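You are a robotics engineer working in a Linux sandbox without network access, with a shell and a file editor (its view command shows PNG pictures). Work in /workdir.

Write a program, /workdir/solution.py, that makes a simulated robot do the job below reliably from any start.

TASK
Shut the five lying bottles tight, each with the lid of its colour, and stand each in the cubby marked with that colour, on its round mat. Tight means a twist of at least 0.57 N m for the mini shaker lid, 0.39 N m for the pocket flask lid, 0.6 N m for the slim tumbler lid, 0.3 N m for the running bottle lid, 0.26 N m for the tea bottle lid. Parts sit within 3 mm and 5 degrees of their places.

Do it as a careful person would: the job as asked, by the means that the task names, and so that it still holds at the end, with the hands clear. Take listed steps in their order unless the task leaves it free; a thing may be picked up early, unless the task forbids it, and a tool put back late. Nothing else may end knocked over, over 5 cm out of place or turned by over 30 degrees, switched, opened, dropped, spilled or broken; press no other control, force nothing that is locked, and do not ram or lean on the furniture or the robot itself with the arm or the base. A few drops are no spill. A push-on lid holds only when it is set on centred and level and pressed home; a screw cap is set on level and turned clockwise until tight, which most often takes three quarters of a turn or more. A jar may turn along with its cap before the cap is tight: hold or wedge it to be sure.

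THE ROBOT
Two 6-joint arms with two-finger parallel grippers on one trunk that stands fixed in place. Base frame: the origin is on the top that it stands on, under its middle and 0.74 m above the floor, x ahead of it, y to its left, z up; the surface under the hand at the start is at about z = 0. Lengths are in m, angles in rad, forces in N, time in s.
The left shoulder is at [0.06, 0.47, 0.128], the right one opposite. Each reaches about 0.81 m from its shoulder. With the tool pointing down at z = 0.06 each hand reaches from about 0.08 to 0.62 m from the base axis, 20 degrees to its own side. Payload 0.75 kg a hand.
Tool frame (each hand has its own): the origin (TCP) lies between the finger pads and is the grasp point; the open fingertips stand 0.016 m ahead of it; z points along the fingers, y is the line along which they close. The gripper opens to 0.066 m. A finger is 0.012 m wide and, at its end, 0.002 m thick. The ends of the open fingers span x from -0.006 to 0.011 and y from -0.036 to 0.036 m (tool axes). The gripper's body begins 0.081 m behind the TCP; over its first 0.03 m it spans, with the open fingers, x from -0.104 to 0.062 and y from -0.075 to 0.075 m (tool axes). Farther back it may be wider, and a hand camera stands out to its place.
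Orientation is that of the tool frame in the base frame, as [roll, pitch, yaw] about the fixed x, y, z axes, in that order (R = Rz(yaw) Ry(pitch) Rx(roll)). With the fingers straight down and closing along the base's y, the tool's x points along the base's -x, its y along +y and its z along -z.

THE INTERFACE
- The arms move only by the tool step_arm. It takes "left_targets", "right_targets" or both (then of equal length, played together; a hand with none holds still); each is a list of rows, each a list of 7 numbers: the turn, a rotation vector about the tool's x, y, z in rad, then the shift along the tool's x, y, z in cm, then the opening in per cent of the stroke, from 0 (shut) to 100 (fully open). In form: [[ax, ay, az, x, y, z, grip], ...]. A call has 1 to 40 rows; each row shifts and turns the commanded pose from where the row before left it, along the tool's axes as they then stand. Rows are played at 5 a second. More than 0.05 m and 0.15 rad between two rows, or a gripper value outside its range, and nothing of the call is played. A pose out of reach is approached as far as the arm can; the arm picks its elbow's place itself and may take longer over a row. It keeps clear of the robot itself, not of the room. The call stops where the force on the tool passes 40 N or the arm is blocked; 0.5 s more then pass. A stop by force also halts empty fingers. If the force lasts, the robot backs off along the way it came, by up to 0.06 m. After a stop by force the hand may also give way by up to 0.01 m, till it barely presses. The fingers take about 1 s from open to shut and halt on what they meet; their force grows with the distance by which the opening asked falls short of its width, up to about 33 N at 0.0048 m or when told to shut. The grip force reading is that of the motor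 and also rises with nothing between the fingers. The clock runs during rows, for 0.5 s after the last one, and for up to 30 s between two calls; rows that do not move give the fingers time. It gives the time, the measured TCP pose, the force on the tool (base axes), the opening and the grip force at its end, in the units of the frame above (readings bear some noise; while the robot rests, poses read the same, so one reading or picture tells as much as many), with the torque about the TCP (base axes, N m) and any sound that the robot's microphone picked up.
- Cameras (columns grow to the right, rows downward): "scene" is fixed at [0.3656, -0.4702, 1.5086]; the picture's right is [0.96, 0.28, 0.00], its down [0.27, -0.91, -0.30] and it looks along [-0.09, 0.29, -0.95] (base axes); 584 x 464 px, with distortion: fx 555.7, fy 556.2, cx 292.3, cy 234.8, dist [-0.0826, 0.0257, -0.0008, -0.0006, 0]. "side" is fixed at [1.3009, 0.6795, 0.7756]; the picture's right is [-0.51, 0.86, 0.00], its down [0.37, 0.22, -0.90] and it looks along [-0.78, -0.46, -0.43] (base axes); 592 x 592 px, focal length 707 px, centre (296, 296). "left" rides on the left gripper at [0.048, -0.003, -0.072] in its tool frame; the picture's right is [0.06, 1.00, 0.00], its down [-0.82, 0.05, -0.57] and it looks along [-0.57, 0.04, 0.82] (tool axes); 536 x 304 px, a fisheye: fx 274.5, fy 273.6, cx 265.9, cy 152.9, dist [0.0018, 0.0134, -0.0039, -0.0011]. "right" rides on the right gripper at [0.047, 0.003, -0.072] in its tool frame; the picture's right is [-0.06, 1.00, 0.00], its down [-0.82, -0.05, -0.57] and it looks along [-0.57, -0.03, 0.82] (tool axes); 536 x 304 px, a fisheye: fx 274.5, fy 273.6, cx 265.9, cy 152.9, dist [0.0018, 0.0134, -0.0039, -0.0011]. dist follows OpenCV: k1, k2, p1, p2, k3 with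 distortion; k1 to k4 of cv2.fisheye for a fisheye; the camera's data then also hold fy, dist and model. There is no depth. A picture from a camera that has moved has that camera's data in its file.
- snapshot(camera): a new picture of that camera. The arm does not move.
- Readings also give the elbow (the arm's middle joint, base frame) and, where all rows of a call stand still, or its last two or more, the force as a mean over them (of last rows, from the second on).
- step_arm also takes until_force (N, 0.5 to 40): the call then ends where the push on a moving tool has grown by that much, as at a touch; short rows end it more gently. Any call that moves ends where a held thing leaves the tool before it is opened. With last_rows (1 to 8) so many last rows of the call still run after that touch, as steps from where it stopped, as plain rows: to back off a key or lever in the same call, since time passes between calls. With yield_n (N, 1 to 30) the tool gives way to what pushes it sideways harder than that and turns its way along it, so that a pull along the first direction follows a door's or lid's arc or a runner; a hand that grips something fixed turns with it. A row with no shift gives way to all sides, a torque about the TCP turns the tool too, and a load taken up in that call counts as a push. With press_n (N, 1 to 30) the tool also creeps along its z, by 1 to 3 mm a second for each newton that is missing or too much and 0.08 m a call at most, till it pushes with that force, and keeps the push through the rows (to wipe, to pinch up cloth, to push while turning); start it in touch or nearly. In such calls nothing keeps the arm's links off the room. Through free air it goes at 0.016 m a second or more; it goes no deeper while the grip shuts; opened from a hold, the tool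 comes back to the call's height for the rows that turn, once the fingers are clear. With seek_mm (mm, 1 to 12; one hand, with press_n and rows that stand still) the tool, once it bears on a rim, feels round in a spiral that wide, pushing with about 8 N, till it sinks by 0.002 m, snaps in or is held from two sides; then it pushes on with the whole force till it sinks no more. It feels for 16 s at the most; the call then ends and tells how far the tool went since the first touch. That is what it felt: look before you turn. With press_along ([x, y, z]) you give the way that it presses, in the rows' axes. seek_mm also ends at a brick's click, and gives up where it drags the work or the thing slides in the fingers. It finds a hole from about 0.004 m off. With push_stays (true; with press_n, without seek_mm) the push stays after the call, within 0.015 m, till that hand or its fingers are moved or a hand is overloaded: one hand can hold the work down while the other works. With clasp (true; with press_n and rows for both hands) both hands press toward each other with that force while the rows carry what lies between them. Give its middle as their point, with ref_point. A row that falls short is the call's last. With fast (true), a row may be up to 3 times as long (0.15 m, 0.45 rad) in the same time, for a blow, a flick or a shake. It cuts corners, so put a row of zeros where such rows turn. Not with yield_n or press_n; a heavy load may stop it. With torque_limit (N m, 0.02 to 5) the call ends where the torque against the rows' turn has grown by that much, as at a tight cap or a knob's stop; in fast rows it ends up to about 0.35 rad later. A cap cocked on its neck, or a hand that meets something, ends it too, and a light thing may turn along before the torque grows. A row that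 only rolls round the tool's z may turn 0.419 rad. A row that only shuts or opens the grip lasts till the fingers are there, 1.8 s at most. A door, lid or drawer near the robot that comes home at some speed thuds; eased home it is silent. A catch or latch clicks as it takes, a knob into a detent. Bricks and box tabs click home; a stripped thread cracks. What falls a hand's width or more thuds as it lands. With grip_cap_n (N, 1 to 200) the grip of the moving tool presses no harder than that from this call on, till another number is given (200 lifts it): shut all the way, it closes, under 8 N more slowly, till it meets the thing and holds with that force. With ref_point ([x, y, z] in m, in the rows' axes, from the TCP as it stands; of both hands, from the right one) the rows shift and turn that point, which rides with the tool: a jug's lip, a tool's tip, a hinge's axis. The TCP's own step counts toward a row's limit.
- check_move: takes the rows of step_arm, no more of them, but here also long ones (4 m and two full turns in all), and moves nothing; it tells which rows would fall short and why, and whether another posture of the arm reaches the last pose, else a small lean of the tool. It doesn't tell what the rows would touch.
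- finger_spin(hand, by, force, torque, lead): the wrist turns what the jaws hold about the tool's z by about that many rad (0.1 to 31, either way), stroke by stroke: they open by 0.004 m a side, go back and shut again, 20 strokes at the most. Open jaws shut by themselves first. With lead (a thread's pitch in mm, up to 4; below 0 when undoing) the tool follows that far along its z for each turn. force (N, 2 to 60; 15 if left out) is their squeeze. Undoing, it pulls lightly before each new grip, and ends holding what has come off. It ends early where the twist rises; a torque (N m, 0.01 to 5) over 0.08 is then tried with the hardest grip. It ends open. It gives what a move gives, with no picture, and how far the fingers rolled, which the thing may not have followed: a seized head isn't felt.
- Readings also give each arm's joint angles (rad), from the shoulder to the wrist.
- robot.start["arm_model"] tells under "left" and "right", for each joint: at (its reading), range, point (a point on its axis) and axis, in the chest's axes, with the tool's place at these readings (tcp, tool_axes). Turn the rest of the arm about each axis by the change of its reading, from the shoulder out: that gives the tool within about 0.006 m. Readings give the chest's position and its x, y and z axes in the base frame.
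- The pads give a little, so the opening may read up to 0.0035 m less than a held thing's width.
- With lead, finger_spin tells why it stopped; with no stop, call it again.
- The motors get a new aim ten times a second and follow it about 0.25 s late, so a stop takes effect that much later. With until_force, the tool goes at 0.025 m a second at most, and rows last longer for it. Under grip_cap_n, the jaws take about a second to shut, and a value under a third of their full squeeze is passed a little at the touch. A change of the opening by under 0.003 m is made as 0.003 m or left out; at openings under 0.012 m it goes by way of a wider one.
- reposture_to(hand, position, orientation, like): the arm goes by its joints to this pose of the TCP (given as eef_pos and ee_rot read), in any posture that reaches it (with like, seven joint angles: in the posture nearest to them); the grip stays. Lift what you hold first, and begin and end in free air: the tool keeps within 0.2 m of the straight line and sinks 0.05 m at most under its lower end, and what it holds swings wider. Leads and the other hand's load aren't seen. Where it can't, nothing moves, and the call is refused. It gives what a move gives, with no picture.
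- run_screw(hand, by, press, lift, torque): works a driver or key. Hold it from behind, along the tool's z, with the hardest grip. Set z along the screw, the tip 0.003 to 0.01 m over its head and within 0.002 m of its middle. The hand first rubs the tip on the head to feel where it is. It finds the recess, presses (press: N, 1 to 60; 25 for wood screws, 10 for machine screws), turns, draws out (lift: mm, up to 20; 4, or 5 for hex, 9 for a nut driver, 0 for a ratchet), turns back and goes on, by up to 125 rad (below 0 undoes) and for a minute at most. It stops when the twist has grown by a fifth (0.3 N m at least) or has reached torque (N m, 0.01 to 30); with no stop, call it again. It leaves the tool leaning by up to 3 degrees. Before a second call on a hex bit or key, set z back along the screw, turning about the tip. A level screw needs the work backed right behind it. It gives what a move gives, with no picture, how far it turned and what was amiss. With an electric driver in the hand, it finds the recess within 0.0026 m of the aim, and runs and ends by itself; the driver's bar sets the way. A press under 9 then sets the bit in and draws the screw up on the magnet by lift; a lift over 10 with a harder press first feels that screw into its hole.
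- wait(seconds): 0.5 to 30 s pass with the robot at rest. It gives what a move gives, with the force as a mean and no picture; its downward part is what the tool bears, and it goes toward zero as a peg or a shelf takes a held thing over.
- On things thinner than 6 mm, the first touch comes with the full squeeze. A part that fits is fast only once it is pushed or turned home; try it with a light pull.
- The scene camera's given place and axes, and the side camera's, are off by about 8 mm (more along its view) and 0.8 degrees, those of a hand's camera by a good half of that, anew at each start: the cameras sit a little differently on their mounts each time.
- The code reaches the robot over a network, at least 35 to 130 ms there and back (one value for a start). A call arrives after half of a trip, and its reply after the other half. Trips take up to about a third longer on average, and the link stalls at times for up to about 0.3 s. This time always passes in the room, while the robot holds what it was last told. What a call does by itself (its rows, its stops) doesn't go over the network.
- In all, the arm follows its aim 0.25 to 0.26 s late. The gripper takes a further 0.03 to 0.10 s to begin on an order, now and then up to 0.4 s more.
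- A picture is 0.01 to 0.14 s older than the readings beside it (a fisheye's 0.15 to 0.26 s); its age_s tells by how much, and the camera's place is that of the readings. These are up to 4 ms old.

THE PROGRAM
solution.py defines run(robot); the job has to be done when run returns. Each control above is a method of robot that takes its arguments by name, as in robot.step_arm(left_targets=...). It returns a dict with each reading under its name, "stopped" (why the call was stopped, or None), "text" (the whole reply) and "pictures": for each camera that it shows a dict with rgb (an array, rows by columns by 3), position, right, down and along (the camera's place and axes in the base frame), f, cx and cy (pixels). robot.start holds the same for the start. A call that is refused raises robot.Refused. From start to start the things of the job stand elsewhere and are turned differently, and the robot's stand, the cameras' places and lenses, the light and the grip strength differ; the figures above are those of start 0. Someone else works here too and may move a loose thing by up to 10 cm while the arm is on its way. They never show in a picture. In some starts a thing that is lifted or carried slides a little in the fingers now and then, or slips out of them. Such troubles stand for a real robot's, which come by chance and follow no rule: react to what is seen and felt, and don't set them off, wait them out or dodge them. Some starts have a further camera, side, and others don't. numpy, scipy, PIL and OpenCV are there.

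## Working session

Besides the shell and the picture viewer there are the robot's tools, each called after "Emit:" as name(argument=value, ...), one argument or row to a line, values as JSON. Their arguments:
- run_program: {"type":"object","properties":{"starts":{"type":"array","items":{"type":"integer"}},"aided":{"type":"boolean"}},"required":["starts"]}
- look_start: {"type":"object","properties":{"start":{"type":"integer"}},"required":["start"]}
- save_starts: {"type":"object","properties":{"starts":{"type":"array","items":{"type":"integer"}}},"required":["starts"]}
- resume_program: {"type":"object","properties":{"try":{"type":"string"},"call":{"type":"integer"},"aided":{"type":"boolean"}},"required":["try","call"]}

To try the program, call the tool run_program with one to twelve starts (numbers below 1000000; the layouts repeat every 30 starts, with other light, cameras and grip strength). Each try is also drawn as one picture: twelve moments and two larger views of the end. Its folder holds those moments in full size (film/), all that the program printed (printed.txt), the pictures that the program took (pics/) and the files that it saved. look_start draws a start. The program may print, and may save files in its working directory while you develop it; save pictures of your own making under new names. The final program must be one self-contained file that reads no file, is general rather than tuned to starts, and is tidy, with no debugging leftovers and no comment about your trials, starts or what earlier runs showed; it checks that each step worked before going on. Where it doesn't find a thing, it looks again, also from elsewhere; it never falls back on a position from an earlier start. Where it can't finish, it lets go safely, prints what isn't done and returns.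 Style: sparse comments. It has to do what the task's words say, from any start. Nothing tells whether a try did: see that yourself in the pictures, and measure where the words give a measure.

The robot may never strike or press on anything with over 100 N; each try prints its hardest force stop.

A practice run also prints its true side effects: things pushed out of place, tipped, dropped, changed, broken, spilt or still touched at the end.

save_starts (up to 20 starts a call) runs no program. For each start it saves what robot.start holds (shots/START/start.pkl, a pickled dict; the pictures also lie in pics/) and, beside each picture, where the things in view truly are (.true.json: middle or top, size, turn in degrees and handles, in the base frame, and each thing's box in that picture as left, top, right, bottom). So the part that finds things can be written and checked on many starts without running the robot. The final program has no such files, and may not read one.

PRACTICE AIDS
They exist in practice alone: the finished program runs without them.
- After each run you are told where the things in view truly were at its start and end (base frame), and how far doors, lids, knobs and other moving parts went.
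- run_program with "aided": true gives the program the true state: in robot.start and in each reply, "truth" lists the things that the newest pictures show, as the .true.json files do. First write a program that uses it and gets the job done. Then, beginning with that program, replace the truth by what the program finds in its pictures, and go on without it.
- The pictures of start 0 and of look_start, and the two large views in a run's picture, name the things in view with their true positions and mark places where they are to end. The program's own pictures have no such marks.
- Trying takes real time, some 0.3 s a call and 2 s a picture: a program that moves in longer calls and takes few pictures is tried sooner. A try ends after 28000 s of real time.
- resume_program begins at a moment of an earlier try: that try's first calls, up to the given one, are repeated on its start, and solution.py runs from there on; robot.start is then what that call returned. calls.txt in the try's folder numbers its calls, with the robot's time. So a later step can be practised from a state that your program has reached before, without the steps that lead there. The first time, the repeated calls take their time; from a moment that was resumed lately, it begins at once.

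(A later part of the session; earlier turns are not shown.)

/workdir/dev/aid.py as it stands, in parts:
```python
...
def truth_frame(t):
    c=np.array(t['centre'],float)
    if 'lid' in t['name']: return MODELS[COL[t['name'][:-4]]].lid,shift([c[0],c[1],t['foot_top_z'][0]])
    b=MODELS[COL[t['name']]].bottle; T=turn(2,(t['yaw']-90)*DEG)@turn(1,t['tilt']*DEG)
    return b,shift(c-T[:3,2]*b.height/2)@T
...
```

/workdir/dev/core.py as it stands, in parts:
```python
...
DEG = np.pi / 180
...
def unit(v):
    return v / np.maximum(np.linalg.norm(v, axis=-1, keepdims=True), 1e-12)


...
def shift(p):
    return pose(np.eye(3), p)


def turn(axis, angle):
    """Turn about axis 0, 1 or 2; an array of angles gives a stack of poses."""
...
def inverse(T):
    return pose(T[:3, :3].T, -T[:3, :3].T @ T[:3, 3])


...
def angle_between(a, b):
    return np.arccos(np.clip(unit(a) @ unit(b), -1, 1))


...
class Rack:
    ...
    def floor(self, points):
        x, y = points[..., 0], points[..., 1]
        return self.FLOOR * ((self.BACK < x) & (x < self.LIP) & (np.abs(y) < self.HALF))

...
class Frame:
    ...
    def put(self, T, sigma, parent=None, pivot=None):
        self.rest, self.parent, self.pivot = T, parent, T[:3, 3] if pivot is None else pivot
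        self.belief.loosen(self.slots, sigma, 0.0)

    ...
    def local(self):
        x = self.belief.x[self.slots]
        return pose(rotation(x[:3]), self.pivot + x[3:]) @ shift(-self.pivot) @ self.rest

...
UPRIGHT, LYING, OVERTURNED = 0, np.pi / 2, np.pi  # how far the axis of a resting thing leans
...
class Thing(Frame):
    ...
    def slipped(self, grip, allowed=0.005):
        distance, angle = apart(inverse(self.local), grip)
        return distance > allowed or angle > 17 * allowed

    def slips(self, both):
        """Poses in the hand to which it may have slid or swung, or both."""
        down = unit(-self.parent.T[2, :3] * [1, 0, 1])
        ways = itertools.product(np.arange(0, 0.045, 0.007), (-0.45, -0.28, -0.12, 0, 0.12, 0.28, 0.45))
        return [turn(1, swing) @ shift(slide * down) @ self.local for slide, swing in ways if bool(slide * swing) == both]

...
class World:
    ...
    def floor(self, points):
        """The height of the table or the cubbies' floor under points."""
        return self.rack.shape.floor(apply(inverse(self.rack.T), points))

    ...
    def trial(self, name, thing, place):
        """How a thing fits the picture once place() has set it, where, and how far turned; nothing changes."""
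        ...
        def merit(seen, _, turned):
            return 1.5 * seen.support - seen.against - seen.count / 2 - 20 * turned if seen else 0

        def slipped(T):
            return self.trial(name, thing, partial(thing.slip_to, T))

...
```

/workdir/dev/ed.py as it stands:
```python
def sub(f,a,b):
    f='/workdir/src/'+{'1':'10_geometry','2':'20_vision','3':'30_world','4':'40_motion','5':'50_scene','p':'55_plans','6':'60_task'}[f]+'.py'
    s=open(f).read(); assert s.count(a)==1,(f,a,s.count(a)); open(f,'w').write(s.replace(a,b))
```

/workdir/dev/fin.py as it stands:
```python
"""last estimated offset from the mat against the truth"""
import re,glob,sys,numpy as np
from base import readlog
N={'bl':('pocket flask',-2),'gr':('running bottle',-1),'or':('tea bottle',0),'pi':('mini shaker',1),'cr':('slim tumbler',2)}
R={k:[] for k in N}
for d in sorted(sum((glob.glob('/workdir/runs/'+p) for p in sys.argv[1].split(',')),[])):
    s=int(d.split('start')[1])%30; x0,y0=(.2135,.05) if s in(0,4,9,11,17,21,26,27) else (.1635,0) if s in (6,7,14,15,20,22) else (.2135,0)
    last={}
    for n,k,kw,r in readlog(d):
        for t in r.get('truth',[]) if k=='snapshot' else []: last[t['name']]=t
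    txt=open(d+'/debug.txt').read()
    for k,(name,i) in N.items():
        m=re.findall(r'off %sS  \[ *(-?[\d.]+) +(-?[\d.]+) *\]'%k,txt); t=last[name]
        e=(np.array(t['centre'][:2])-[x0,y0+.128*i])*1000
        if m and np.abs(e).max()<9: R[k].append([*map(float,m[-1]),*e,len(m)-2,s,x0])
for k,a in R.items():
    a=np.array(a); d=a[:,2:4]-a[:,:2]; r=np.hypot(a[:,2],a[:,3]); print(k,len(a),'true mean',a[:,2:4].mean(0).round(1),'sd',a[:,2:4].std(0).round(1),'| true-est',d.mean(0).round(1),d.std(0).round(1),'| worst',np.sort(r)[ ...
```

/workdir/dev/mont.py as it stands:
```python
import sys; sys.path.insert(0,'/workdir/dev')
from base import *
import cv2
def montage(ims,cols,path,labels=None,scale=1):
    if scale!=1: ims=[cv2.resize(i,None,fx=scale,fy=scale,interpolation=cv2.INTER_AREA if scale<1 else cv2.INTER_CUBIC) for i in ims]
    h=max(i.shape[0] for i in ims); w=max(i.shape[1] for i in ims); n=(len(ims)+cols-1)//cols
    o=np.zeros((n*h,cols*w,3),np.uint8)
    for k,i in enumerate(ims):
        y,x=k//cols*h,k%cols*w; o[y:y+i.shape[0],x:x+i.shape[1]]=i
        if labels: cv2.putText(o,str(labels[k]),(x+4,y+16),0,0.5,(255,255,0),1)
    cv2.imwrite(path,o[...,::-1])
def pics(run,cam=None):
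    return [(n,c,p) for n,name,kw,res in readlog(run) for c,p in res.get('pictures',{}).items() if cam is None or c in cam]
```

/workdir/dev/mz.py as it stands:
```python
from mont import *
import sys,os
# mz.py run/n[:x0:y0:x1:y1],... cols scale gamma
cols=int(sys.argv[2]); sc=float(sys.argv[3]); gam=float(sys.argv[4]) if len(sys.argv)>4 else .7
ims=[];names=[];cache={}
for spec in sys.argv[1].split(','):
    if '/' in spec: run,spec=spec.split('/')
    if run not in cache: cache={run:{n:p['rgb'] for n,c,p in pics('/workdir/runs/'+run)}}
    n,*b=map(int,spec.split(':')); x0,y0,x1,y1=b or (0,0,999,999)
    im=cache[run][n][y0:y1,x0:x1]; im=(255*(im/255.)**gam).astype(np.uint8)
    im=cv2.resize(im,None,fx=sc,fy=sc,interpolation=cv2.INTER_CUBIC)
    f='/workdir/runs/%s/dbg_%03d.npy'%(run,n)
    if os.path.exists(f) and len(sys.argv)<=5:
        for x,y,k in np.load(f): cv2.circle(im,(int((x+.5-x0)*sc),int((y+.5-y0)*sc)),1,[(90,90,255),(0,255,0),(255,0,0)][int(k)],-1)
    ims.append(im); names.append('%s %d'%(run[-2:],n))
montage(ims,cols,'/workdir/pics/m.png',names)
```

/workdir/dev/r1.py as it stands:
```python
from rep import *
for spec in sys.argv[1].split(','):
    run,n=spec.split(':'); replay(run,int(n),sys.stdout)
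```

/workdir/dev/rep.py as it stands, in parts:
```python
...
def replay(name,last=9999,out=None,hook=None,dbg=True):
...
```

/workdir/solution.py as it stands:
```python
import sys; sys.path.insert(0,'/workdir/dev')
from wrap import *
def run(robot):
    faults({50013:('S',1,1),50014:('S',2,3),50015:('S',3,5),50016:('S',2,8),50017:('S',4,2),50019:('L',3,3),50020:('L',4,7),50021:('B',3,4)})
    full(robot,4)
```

```bash
cd /workdir/dev; export OMP_NUM_THREADS=1; python3 mz.py 031_start50017/568,570,577,586 2 1.4 0.8; cat > v3.py <<'E'
from rep import *
from aid import truth_frame
run,N=sys.argv[1].split(':'); N=int(N)
def hook(n,name,w,truth):
    if n!=N: return
    t=w.arms[name].load; tr=truth.get(t.name)
    if tr:
        Tt=truth_frame(tr)[1]; L=inverse(t.parent.T)@Tt
        print('believed: axis',t.local[:3,2]*100,'tcp in bottle',inverse(t.local)[:3,3]*1000); print('true: axis',L[:3,2]*100,'tcp',inverse(L)[:3,3]*1000, 'width',w.arms[name].width)
    for both in (False,True):
        out=[]
        for T in t.slips(both):
            s,L,turned=w.trial(name,t,partial(t.slip_to,T))
            if s: out.append((1.5*s.support-s.against-s.count/2-20*turned,s.support,s.against,s.count,*(L[:3,2]*100),*(inverse(L)[:3,3]*1000)))
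        print(np.array(sorted(out)[-4:]))
replay(run,N,hook=hook,dbg=False)
E
python3 v3.py 031_start50017:570
```

```text
believed: axis [ 91.41   0.42 -40.54] tcp in bottle [ -5.35   0.05 128.3 ]
true: axis [ 85.95 -12.52 -49.55] tcp [  4.28   4.58 162.59] width 0.0485
[[-60.52  38.04  50.51 133.    90.43  -1.1  -42.67 -13.32   0.41 160.64]
 [-59.46  19.8   27.98 108.    71.33   0.27 -70.08  -8.71   0.15 135.88]
 [-55.1   38.98  47.41 131.    90.32  -1.46 -42.89 -13.15   0.57 160.75]
 [-52.78  40.14  46.64 131.    89.82  -1.42 -43.94 -13.46   0.35 160.78]]
[[-28.55  33.1   29.66  82.    70.09   0.29 -71.33  -7.8    0.21 161.39]
 [-28.44  35.3   30.57  88.    72.6    0.4  -68.77 -10.62   0.23 164.07]
 [-23.74  47.12  37.59 104.    79.12  -0.83 -61.15 -11.98   0.42 163.62]
 [-22.74  27.57  20.73  68.    63.28   0.32 -77.43  -5.25   0.28 156.79]]
```

View /workdir/pics/m.png

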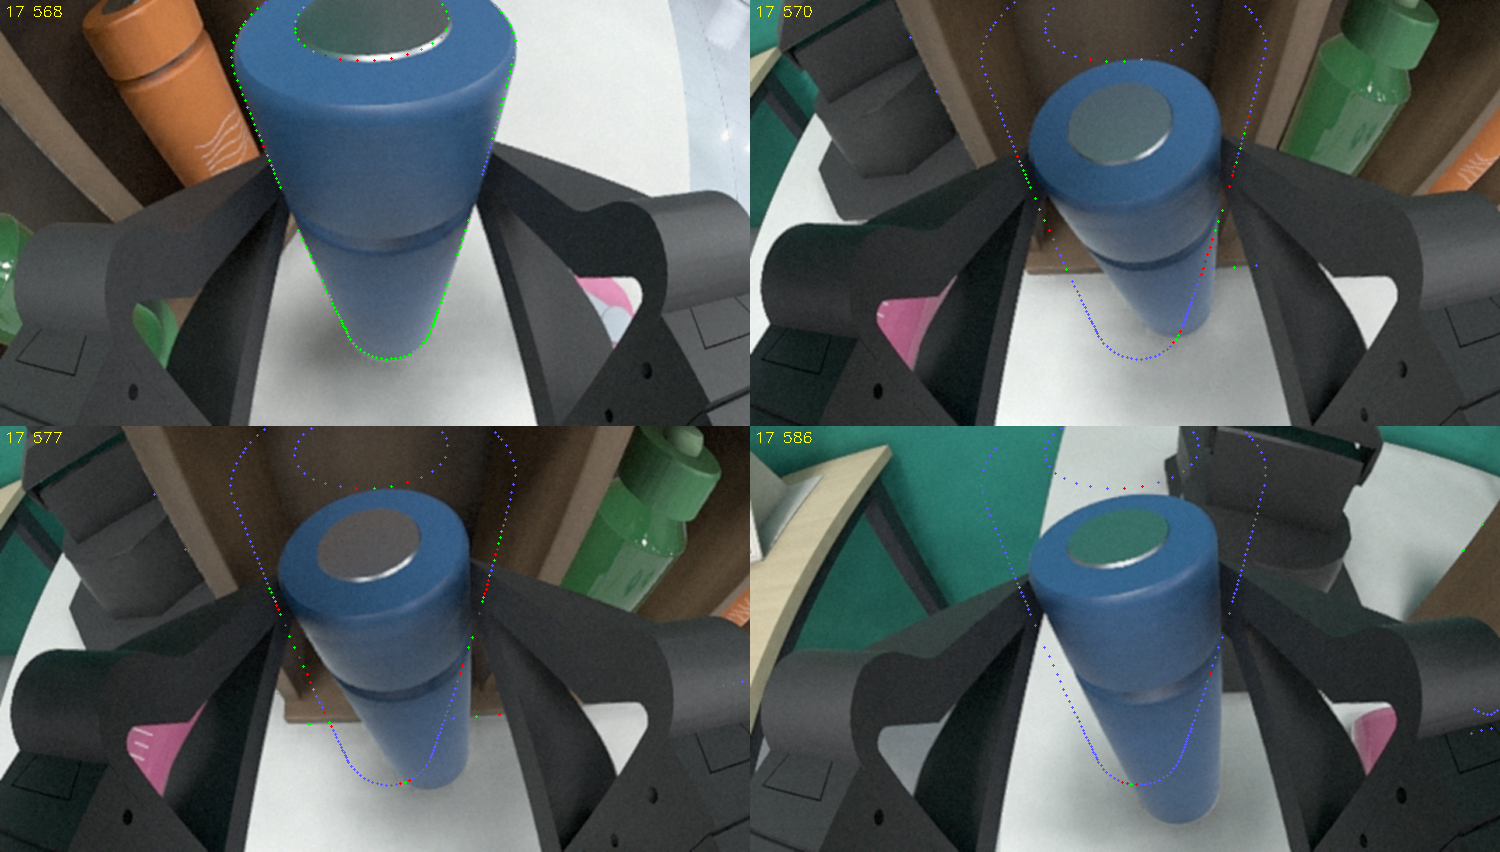

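```bash
cd /workdir/dev; export OMP_NUM_THREADS=1; cat > v3.py <<'E'
from rep import *
from aid import truth_frame
run,Ns=sys.argv[1].split(':'); Ns=list(map(int,Ns.split(',')))
def hook(n,name,w,truth):
    if n not in Ns: return
    t=w.arms[name].load; tr=truth.get(t.name); print('==',run,n)
    if tr:
        Tt=truth_frame(tr)[1]; L=inverse(t.parent.T)@Tt
        print('believed: axis',t.local[:3,2]*100,'tcp in bottle',inverse(t.local)[:3,3]*1000); print('true: axis',L[:3,2]*100,'tcp',inverse(L)[:3,3]*1000, 'width',w.arms[name].width)
    for both in (False,True):
      for sg in ([.3,2.5,.3],[4,4,4]):
        out=[]; t0=time.time()
        for T in t.slips(both):
            s,L,turned=w.trial(name,t,lambda: t.put(T,[*(np.array(sg)*DEG),.003,.0003,.003],t.parent,np.zeros(3)))
            if s: out.append((1.5*s.support-s.against-s.count/2-20*turned,s.support,s.against,s.count,*(L[:3,2]*100),*(inverse(L)[:3,3]*1000)))
        print(both,sg,np.array(sorted(out)[-1]),'%.1fs'%(time.time()-t0))
replay(run,max(Ns),hook=hook,dbg=False)
E
(python3 v3.py 031_start50017:570,577,586 > o1.txt) & (python3 v3.py 031_start50016:268,274 > o2.txt;  python3 v3.py 031_start50013:124 >> o2.txt); wait; cat o1.txt o2.txt
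```

```text
== 031_start50017 570
believed: axis [ 91.41   0.42 -40.54] tcp in bottle [ -5.35   0.05 128.3 ]
true: axis [ 85.95 -12.52 -49.55] tcp [  4.28   4.58 162.59] width 0.0485
False [0.3, 2.5, 0.3] [-52.78  40.14  46.64 131.    89.82  -1.42 -43.94 -13.46   0.35 160.78] 1.1s
False [4, 4, 4] [ 85.86 107.67  10.43 124.    87.83 -14.37 -45.6  -13.51   0.7  161.3 ] 1.1s
True [0.3, 2.5, 0.3] [-22.74  27.57  20.73  68.    63.28   0.32 -77.43  -5.25   0.28 156.79] 2.5s
True [4, 4, 4] [ 87.92 109.27  10.27 125.    87.91 -14.4  -45.45 -13.66   0.9  161.38] 2.8s
== 031_start50017 577
believed: axis [ 91.41   0.42 -40.54] tcp in bottle [ -5.35   0.04 128.31]
true: axis [ 84.27 -14.59 -51.82] tcp [ -2.31  -3.96 161.39] width 0.0486
False [0.3, 2.5, 0.3] [-42.1   51.96  49.48 139.    93.26  -1.51 -36.05 -15.18   0.05 160.5 ] 1.0s
False [4, 4, 4] [126.32 136.81   4.   143.    92.16 -15.74 -35.49 -13.51  -0.45 159.55] 1.0s
True [0.3, 2.5, 0.3] [-14.56  23.33  11.55  61.    70.2    0.25 -71.21  -9.44   0.18 164.14] 2.5s
True [4, 4, 4] [127.27 136.78   3.   143.    92.18 -15.73 -35.42 -13.58  -0.4  159.57] 2.6s
== 031_start50017 586
believed: axis [ 91.41   0.42 -40.54] tcp in bottle [ -5.35   0.04 128.3 ]
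true: axis [ 83.36 -17.07 -52.54] tcp [-16.42 -14.31 157.31] width 0.0483
False [0.3, 2.5, 0.3] [-73.47  10.46  36.86  86.    63.54   0.57 -77.22  -2.54   0.26 141.21] 1.0s
False [4, 4, 4] [102.71 124.79   1.95 155.    96.65 -14.54 -21.16 -14.92  -1.51 157.73] 1.0s
True [0.3, 2.5, 0.3] [-50.93  15.95  28.81  75.    66.42   0.41 -74.75  -3.83   0.21 158.34] 2.5s
True [4, 4, 4] [105.31 128.2    2.96 158.    96.66 -14.54 -21.11 -14.97  -1.45 157.7 ] 2.7s
== 031_start50016 268
believed: axis [ 91.42   0.25 -40.53] tcp in bottle [ -5.03   0.12 104.89]
true: axis [ 71.24  10.56 -69.37] tcp [-28.74  18.99 122.58] width 0.0525
False [0.3, 2.5, 0.3] [-31.58  14.17   6.31  74.    62.67   0.34 -77.93   0.95   0.23 109.22] 1.1s
False [4, 4, 4] [ 51.69  66.21   0.    87.    87.02  19.87 -45.08  11.52  -0.57 130.19] 1.0s
True [0.3, 2.5, 0.3] [-10.25  23.14  15.86  48.    78.25   0.33 -62.27   7.67  -0.12 135.34] 2.3s
True [4, 4, 4] [ 53.46  67.4    0.    87.    86.93  19.87 -45.27  11.51  -0.6  130.26] 2.5s
== 031_start50016 274
believed: axis [ 91.41   0.26 -40.56] tcp in bottle [ -5.03   0.12 104.9 ]
true: axis [ 82.62  11.07 -55.24] tcp [-20.02  12.5  127.91] width 0.0525
False [0.3, 2.5, 0.3] [ -6.33  35.92  19.64  78.    88.03  -0.58 -47.44   7.53  -0.09 135.72] 1.0s
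False [4, 4, 4] [ -0.53  39.76  17.61  81.    88.14  -7.39 -46.65   7.98  -1.92 134.81] 1.0s
True [0.3, 2.5, 0.3] [ -5.74  32.76  16.7   73.    87.73  -0.56 -47.99   7.85  -0.11 135.52] 2.1s
True [4, 4, 4] [ 11.55  38.68   5.06  74.    82.69  15.22 -54.13  10.07   0.07 132.83] 2.5s
== 031_start50013 124
believed: axis [ 91.31   0.16 -40.77] tcp in bottle [ -4.63   0.11 116.74]
true: axis [ 71.42 -13.66 -68.65] tcp [-18.18 -18.46 134.12] width 0.0374
False [0.3, 2.5, 0.3] [-19.47  13.44   0.87  58.    61.54   0.11 -78.82   1.2    0.09 125.95] 1.0s
False [4, 4, 4] [ 41.82  54.32   2.42  70.    86.19  -0.86 -50.7    8.66   0.11 138.04] 1.0s
True [0.3, 2.5, 0.3] [  8.86  29.55   2.37  51.    69.68   0.11 -71.72   2.17   0.09 138.83] 2.4s
True [4, 4, 4] [ 41.48  54.14   2.5   70.    86.24  -0.82 -50.62   8.68   0.11 138.01] 2.5s
```

```bash
cd /workdir/dev; cat > e1.py <<'E'
from ed import sub
sub('5','''    def slips(self, both):
        """Poses in the hand to which it may have slid or swung, or both."""
        down = unit(-self.parent.T[2, :3] * [1, 0, 1])
        ways = itertools.product(np.arange(0, 0.045, 0.007), (-0.45, -0.28, -0.12, 0, 0.12, 0.28, 0.45))
        return [turn(1, swing) @ shift(slide * down) @ self.local for slide, swing in ways if bool(slide * swing) == both]

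    def slip_to(self, T):
        self.put(T, [0.3 * DEG, 2.5 * DEG, 0.3 * DEG, 0.003, 0.0003, 0.003], self.parent, np.zeros(3))
''','''    def slips(self):
        """Poses in the hand to which it may have slid or swung."""
        T, down = self.local, unit(-self.parent.T[2, :3] * [1, 0, 1])
        slides = [shift(slide * down) @ T for slide in np.arange(0, 0.045, 0.007)]
        return slides + [turn(1, swing) @ T for swing in (-0.45, -0.28, -0.12, 0.12, 0.28, 0.45)]

    def slip_to(self, T, askew):
        self.put(T, [askew, max(askew, 2.5 * DEG), askew, 0.003, 0.0003, 0.003], self.parent, np.zeros(3))
''')
sub('5','''        def slipped(T):
            return self.trial(name, thing, partial(thing.slip_to, T))

        for both in (False, True):
            kept = self.trial(name, thing, lambda: None)
            if not both or kept[0] and kept[0].doubtful:
                best = max(map(slipped, thing.slips(both)), key=lambda result: merit(*result))
                if merit(*slipped(best[1])) > 10 + 1.1 * max(0, merit(*kept)):
                    thing.slip_to(best[1])
''','''        def slipped(T):
            return self.trial(name, thing, partial(thing.slip_to, T, askew))

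        for askew in (0.3 * DEG, 4 * DEG):  # it is askew only where something has pushed it
            kept = self.trial(name, thing, lambda: None)
            if askew < DEG or kept[0] and kept[0].against > 4 + 0.5 * kept[0].support:
                best = max(map(slipped, thing.slips()), key=lambda result: merit(*result))
                if merit(*slipped(best[1])) > 10 + 1.1 * max(0, merit(*kept)):
                    thing.slip_to(best[1], askew)
''')
sub('5','''        return thing.lean == UPRIGHT and thing.T[2, 3] < self.floor(thing.middle) + 0.004
''','''        return angle_between(thing.T[:3, 2], Z) < 8 * DEG and thing.T[2, 3] < self.floor(thing.middle) + 0.004
''')
E
python3 e1.py; python3 build.py; export OMP_NUM_THREADS=1; (python3 r1.py 031_start50016:275 | tail -4| cut -c1-200) & (python3 r1.py 031_start50017:578 | tail -3 | cut -c1-200); wait; cat build.py; python3 fin.py '031*' | tail -20; python3 fin2.py '031*' | tail -20
```

```text
268 look left crS*:61/0(-1,1,0) gr:8/0(-1,2,-1) orL:10/3(-0,1,0)
269 look left crS*:63/0(-1,2,-1) gr:8/0(-1,2,-1) orL:10/2(-0,1,0)
274 look left crS*:42/0(-0,3,1)
275 look left crS*:41/0(-0,3,1)
568 look right blS*:132/2(-1,-1,-1)
570 look right blS*:109/9(-1,1,1)
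577 look right blS*:136/5(-1,0,1)
import glob,sys
src=''.join(open(f).read() for f in sorted(glob.glob('/workdir/src/*.py'))).rstrip()+'\n'
open('/workdir/dev/core.py','w').write(src)
if len(sys.argv)>1 and sys.argv[1]=='final': open('/workdir/solution.py','w').write(src)
bl 11 true mean [-0.5 -0.2] sd [0.7 0.7] | true-est [-0.7  0.1] [0.4 0.4] | worst [1.1 1.5 1.5 1.5] re-entries 1.4
gr 12 true mean [-0.3 -0.1] sd [0.8 0.5] | true-est [-0.7 -0.1] [0.7 0.3] | worst [1.1 1.5 1.5 1.8] re-entries 1.7
or 11 true mean [ 0.  -0.1] sd [0.8 0.5] | true-est [-0.1 -0.1] [0.4 0.5] | worst [1.1 1.1 1.5 1.5] re-entries 1.5
pi 11 true mean [ 0.8 -0.1] sd [0.7 0.7] | true-est [ 0.6 -0.1] [0.3 0.3] | worst [1.1 1.8 1.8 2.7] re-entries 1.2
cr 12 true mean [ 0.7 -0.3] sd [0.7 0.6] | true-est [ 0.1 -0. ] [0.4 0.3] | worst [1.5 1.5 1.8 1.8] re-entries 2.3
bl 13 free-held [ 0.2 -0.3]+-[0.6 0.3] true-held [-0.3 -0.4]+-[0.7 0.3] true-free [-0.5 -0.1]+-[0.7 0.3] true-avg [-0.4 -0.2]+-[0.6 0.3] |free| [0.8 1.1 1.5]
gr 16 free-held [1.1 0. ]+-[1.1 0.3] true-held [ 0.4 -0.2]+-[1.  0.4] true-free [-0.6 -0.2]+-[0.7 0.3] true-avg [-0.3 -0.2]+-[0.6 0.3] |free| [1.2 1.6 2. ]
or 14 free-held [-0.4 -0. ]+-[1.2 0.4] true-held [-0.3 -0.2]+-[1.1 0.5] true-free [ 0.1 -0.2]+-[0.5 0.4] true-avg [ 0.  -0.2]+-[0.5 0.4] |free| [1.1 1.6 2. ]
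pi 12 free-held [-0.1  0.4]+-[0.6 0.3] true-held [0.7 0.2]+-[0.5 0.3] true-free [ 0.8 -0.1]+-[0.5 0.3] true-avg [ 0.7 -0. ]+-[0.4 0.3] |free| [1.  1.3 1.3]
cr 20 free-held [ 1.5 -0. ]+-[0.4 0.2] true-held [1.5 0. ]+-[0.5 0.5] true-free [-0.   0.1]+-[0.5 0.4] true-avg [0.4 0.1]+-[0.4 0.4] |free| [1.4 2.  2.7]
```

```bash
cd /workdir/dev; grep -E "off pi|STEP.*pi|Setback" ../runs/031_start50016/debug.txt | cut -c1-150; cat fin.py
```

```text
18 STEP shut pi r 47.1 
104 STEP shelve piS l 196.0 
135   off piS held [-1.1  0. ]
139   off piS held [ 1.2 -1.5]
145   off piS held [-2.5  1.7]
152   off piS held [ 0.8 -0.8]
155   off piS  [ 1.2 -0.3]
155   off piS  [ 1.2 -0.3]
158   off piS  [ 1.4 -0.4]
269 Setback: the slim tumbler is not where it should be
"""last estimated offset from the mat against the truth"""
import re,glob,sys,numpy as np
from base import readlog
N={'bl':('pocket flask',-2),'gr':('running bottle',-1),'or':('tea bottle',0),'pi':('mini shaker',1),'cr':('slim tumbler',2)}
R={k:[] for k in N}
for d in sorted(sum((glob.glob('/workdir/runs/'+p) for p in sys.argv[1].split(',')),[])):
    s=int(d.split('start')[1])%30; x0,y0=(.2135,.05) if s in(0,4,9,11,17,21,26,27) else (.1635,0) if s in (6,7,14,15,20,22) else (.2135,0)
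    last={}
    for n,k,kw,r in readlog(d):
        for t in r.get('truth',[]) if k=='snapshot' else []: last[t['name']]=t
    txt=open(d+'/debug.txt').read()
    for k,(name,i) in N.items():
        m=re.findall(r'off %sS  \[ *(-?[\d.]+) +(-?[\d.]+) *\]'%k,txt); t=last[name]
        e=(np.array(t['centre'][:2])-[x0,y0+.128*i])*1000
        if m and np.abs(e).max()<9: R[k].append([*map(float,m[-1]),*e,len(m)-2,s,x0])
for k,a in R.items():
    a=np.array(a); d=a[:,2:4]-a[:,:2]; r=np.hypot(a[:,2],a[:,3]); print(k,len(a),'true mean',a[:,2:4].mean(0).round(1),'sd',a[:,2:4].std(0).round(1),'| true-est',d.mean(0).round(1),d.std(0).round(1),'| worst',np.sort(r)[-4:].round(1),'re-entries %.1f'%a[:,4].mean())
```

```bash
cd /workdir/dev; python3 build.py final; cat ../src/10_geometry.py; python3 -m pyflakes ../solution.py 2>&1 | head; OMP_NUM_THREADS=1 timeout 400 python3 sim.py 3 2>&1 | tail -5
```

```text
"""Screws the matching lid onto each of five lying bottles and stands it in the cubby of its colour."""
import itertools
from functools import partial

import cv2
import numpy as np
from scipy.ndimage import maximum_filter1d
from scipy.spatial.distance import cdist
from scipy.spatial.transform import Rotation

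DEG = np.pi / 180
SIDE = {'left': 1, 'right': -1}
OTHER = {'left': 'right', 'right': 'left'}
X, Y, Z = np.eye(3)


# ---------------------------------------------------------------- geometry

def unit(v):
    return v / np.maximum(np.linalg.norm(v, axis=-1, keepdims=True), 1e-12)


def rotation(vector):
    return Rotation.from_rotvec(vector).as_matrix()


def rotvec(R):
    return Rotation.from_matrix(R).as_rotvec()


def pose(R, p):
    T = np.eye(4)
    T[:3, :3], T[:3, 3] = R, p
    return T


def shift(p):
    return pose(np.eye(3), p)


def turn(axis, angle):
    """Turn about axis 0, 1 or 2; an array of angles gives a stack of poses."""
    i, j = (axis + 1) % 3, (axis + 2) % 3
    T = np.tile(np.eye(4), np.shape(angle) + (1, 1))
    T[..., i, i] = T[..., j, j] = np.cos(angle)
    T[..., j, i] = np.sin(angle)
    T[..., i, j] = -np.sin(angle)
    return T


def grid(*axes):
    return np.stack(np.meshgrid(*axes, indexing='ij'), -1).reshape(-1, len(axes)).T


def placed(x, y, z, yaw=0.0):
    """Level poses; arrays give a stack of them."""
    x, y, z, yaw = np.broadcast_arrays(x, y, z, yaw)
    T = turn(2, yaw)
    T[..., :3, 3] = np.stack([x, y, z], -1)
    return T


def inverse(T):
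    return pose(T[:3, :3].T, -T[:3, :3].T @ T[:3, 3])


def apply(T, points):
    moved = np.asarray(points) @ np.swapaxes(T[..., :3, :3], -1, -2)
    return moved + (T[..., None, :3, 3] if np.ndim(points) > 1 else T[..., :3, 3])


def between(A, B, share):
    R = A[:3, :3] @ rotation(share * rotvec(A[:3, :3].T @ B[:3, :3]))
    return pose(R, A[:3, 3] + share * (B[:3, 3] - A[:3, 3]))


def apart(A, B):
    return np.linalg.norm(B[:3, 3] - A[:3, 3]), np.linalg.norm(rotvec(A[:3, :3].T @ B[:3, :3]))


def bearing(v):
    return np.arctan2(v[1], v[0])


def level(heading):
    return turn(2, heading)[..., :3, 0]


def twirled(T, toward):
    """T turned about its own z till its x points as nearly toward as it can."""
    local = toward @ T[:3, :3]
    return T @ turn(2, np.arctan2(local[..., 1], local[..., 0]))


def angle_between(a, b):
    return np.arccos(np.clip(unit(a) @ unit(b), -1, 1))


def aim(p, yaw, pitch, roll=0.0):
    """Tool pose at p that heads toward yaw and dips by pitch; at roll 0 its camera is underneath."""
    return shift(p) @ turn(2, yaw) @ turn(1, np.pi / 2 + pitch) @ turn(2, roll)


# ---------------------------------------------------------------- kinematics

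UPPER_ARM = np.array([0.05955, 0, 0.3])
FOREARM, HAND, OPEN = 0.3, 0.1997, 0.066
JOINT_AXIS = (2, 1, 1, 2, 1, 2)
LOW = np.array([-3.054, -1.815, 0.035, -3.054, 0.25, -3.054])  # the wrist keeps to one side of straight
HIGH = np.array([3.054, 1.221, 3.106, 3.054, 2.199, 3.054])
LINKS = [shift(p) for p in ([0, 0, 0], [0, 0, 0], UPPER_ARM, [0, 0, 0], [0, 0, FOREARM], [0, 0, HAND])]


def shoulder(side):
    return np.array([0.06, 0.47 * SIDE[side], 0.128])


def joint_signs(side):
    return np.where(np.equal(JOINT_AXIS, 2), -SIDE[side], 1)


def link_frames(side, q):
    """Frames of the six links, the tool last, for one posture or a stack of them."""
    q = np.asarray(q) * joint_signs(side)
    T, frames = shift(shoulder(side)), []
    for j in range(6):
        T = T @ LINKS[j] @ turn(JOINT_AXIS[j], q[..., j])
        frames.append(T)
    return np.stack(frames, -3)


def forward(side, q):
    return link_frames(side, q)[..., 5, :, :]


def joint_screws(side, q):
    """One column a joint: the turn that it gives and the speed of the point at the base origin."""
    F = link_frames(side, q)
    axes = F[range(6), :3, JOINT_AXIS] * joint_signs(side)[:, None]
    return np.c_[axes, np.cross(F[:, :3, 3], axes)].T


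def solve_joints(side, T):
    """Elbow-up joint angles for a tool pose or a stack of them; NaN where it is out of reach."""
    wrist = T[..., :3, 3] - HAND * T[..., :3, 2] - shoulder(side)
    heading = np.arctan2(wrist[..., 1], wrist[..., 0])
    span, upper = np.linalg.norm(wrist, axis=-1), np.linalg.norm(UPPER_ARM)
    crank = np.arctan2(UPPER_ARM[0], UPPER_ARM[2])
    with np.errstate(invalid='ignore'):
        lift = (np.arccos(wrist[..., 2] / span) - crank
                - np.arccos((upper ** 2 + span ** 2 - FOREARM ** 2) / (2 * upper * span)))
        bend = crank + np.arccos((span ** 2 - upper ** 2 - FOREARM ** 2) / (2 * upper * FOREARM))
    M = np.swapaxes(turn(2, heading) @ turn(1, lift + bend), -1, -2) @ T
    q = [heading, lift, bend, np.arctan2(M[..., 1, 2], M[..., 0, 2]),
         np.arccos(np.clip(M[..., 2, 2], -1, 1)), np.arctan2(M[..., 2, 1], -M[..., 2, 0])]
    return np.stack(q, -1) * joint_signs(side)


def read_pose(reading, side):
    return pose(Rotation.from_euler('xyz', reading[side + '_ee_rot']).as_matrix(), reading[side + '_eef_pos'])


def read_joints(reading, side):
    """Joint angles, sharpened by the tool pose, which is read more finely."""
    q = np.delete(np.array(reading[side + '_joint angles'], float), 2)
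    T, F, S = read_pose(reading, side), forward(side, q), joint_screws(side, q)
    J = np.r_[S[:3] / 7e-4, (S[3:] + np.cross(S[:3].T, F[:3, 3]).T) / 1e-4, np.eye(6) / 1e-3]
    miss = np.r_[rotvec(T[:3, :3] @ F[:3, :3].T) / 7e-4, (T[:3, 3] - F[:3, 3]) / 1e-4, np.zeros(6)]
    return q + np.linalg.lstsq(J, miss, rcond=None)[0]


python3.13: No module named pyflakes
3 [0.2135, 0] OK calls 347 t 709 cpu 34 shut G<, shelve G>, shut O>, shelve O>, shut B<, shelve B>, shut C>, shelve C<, shut P>, shelve P<
```

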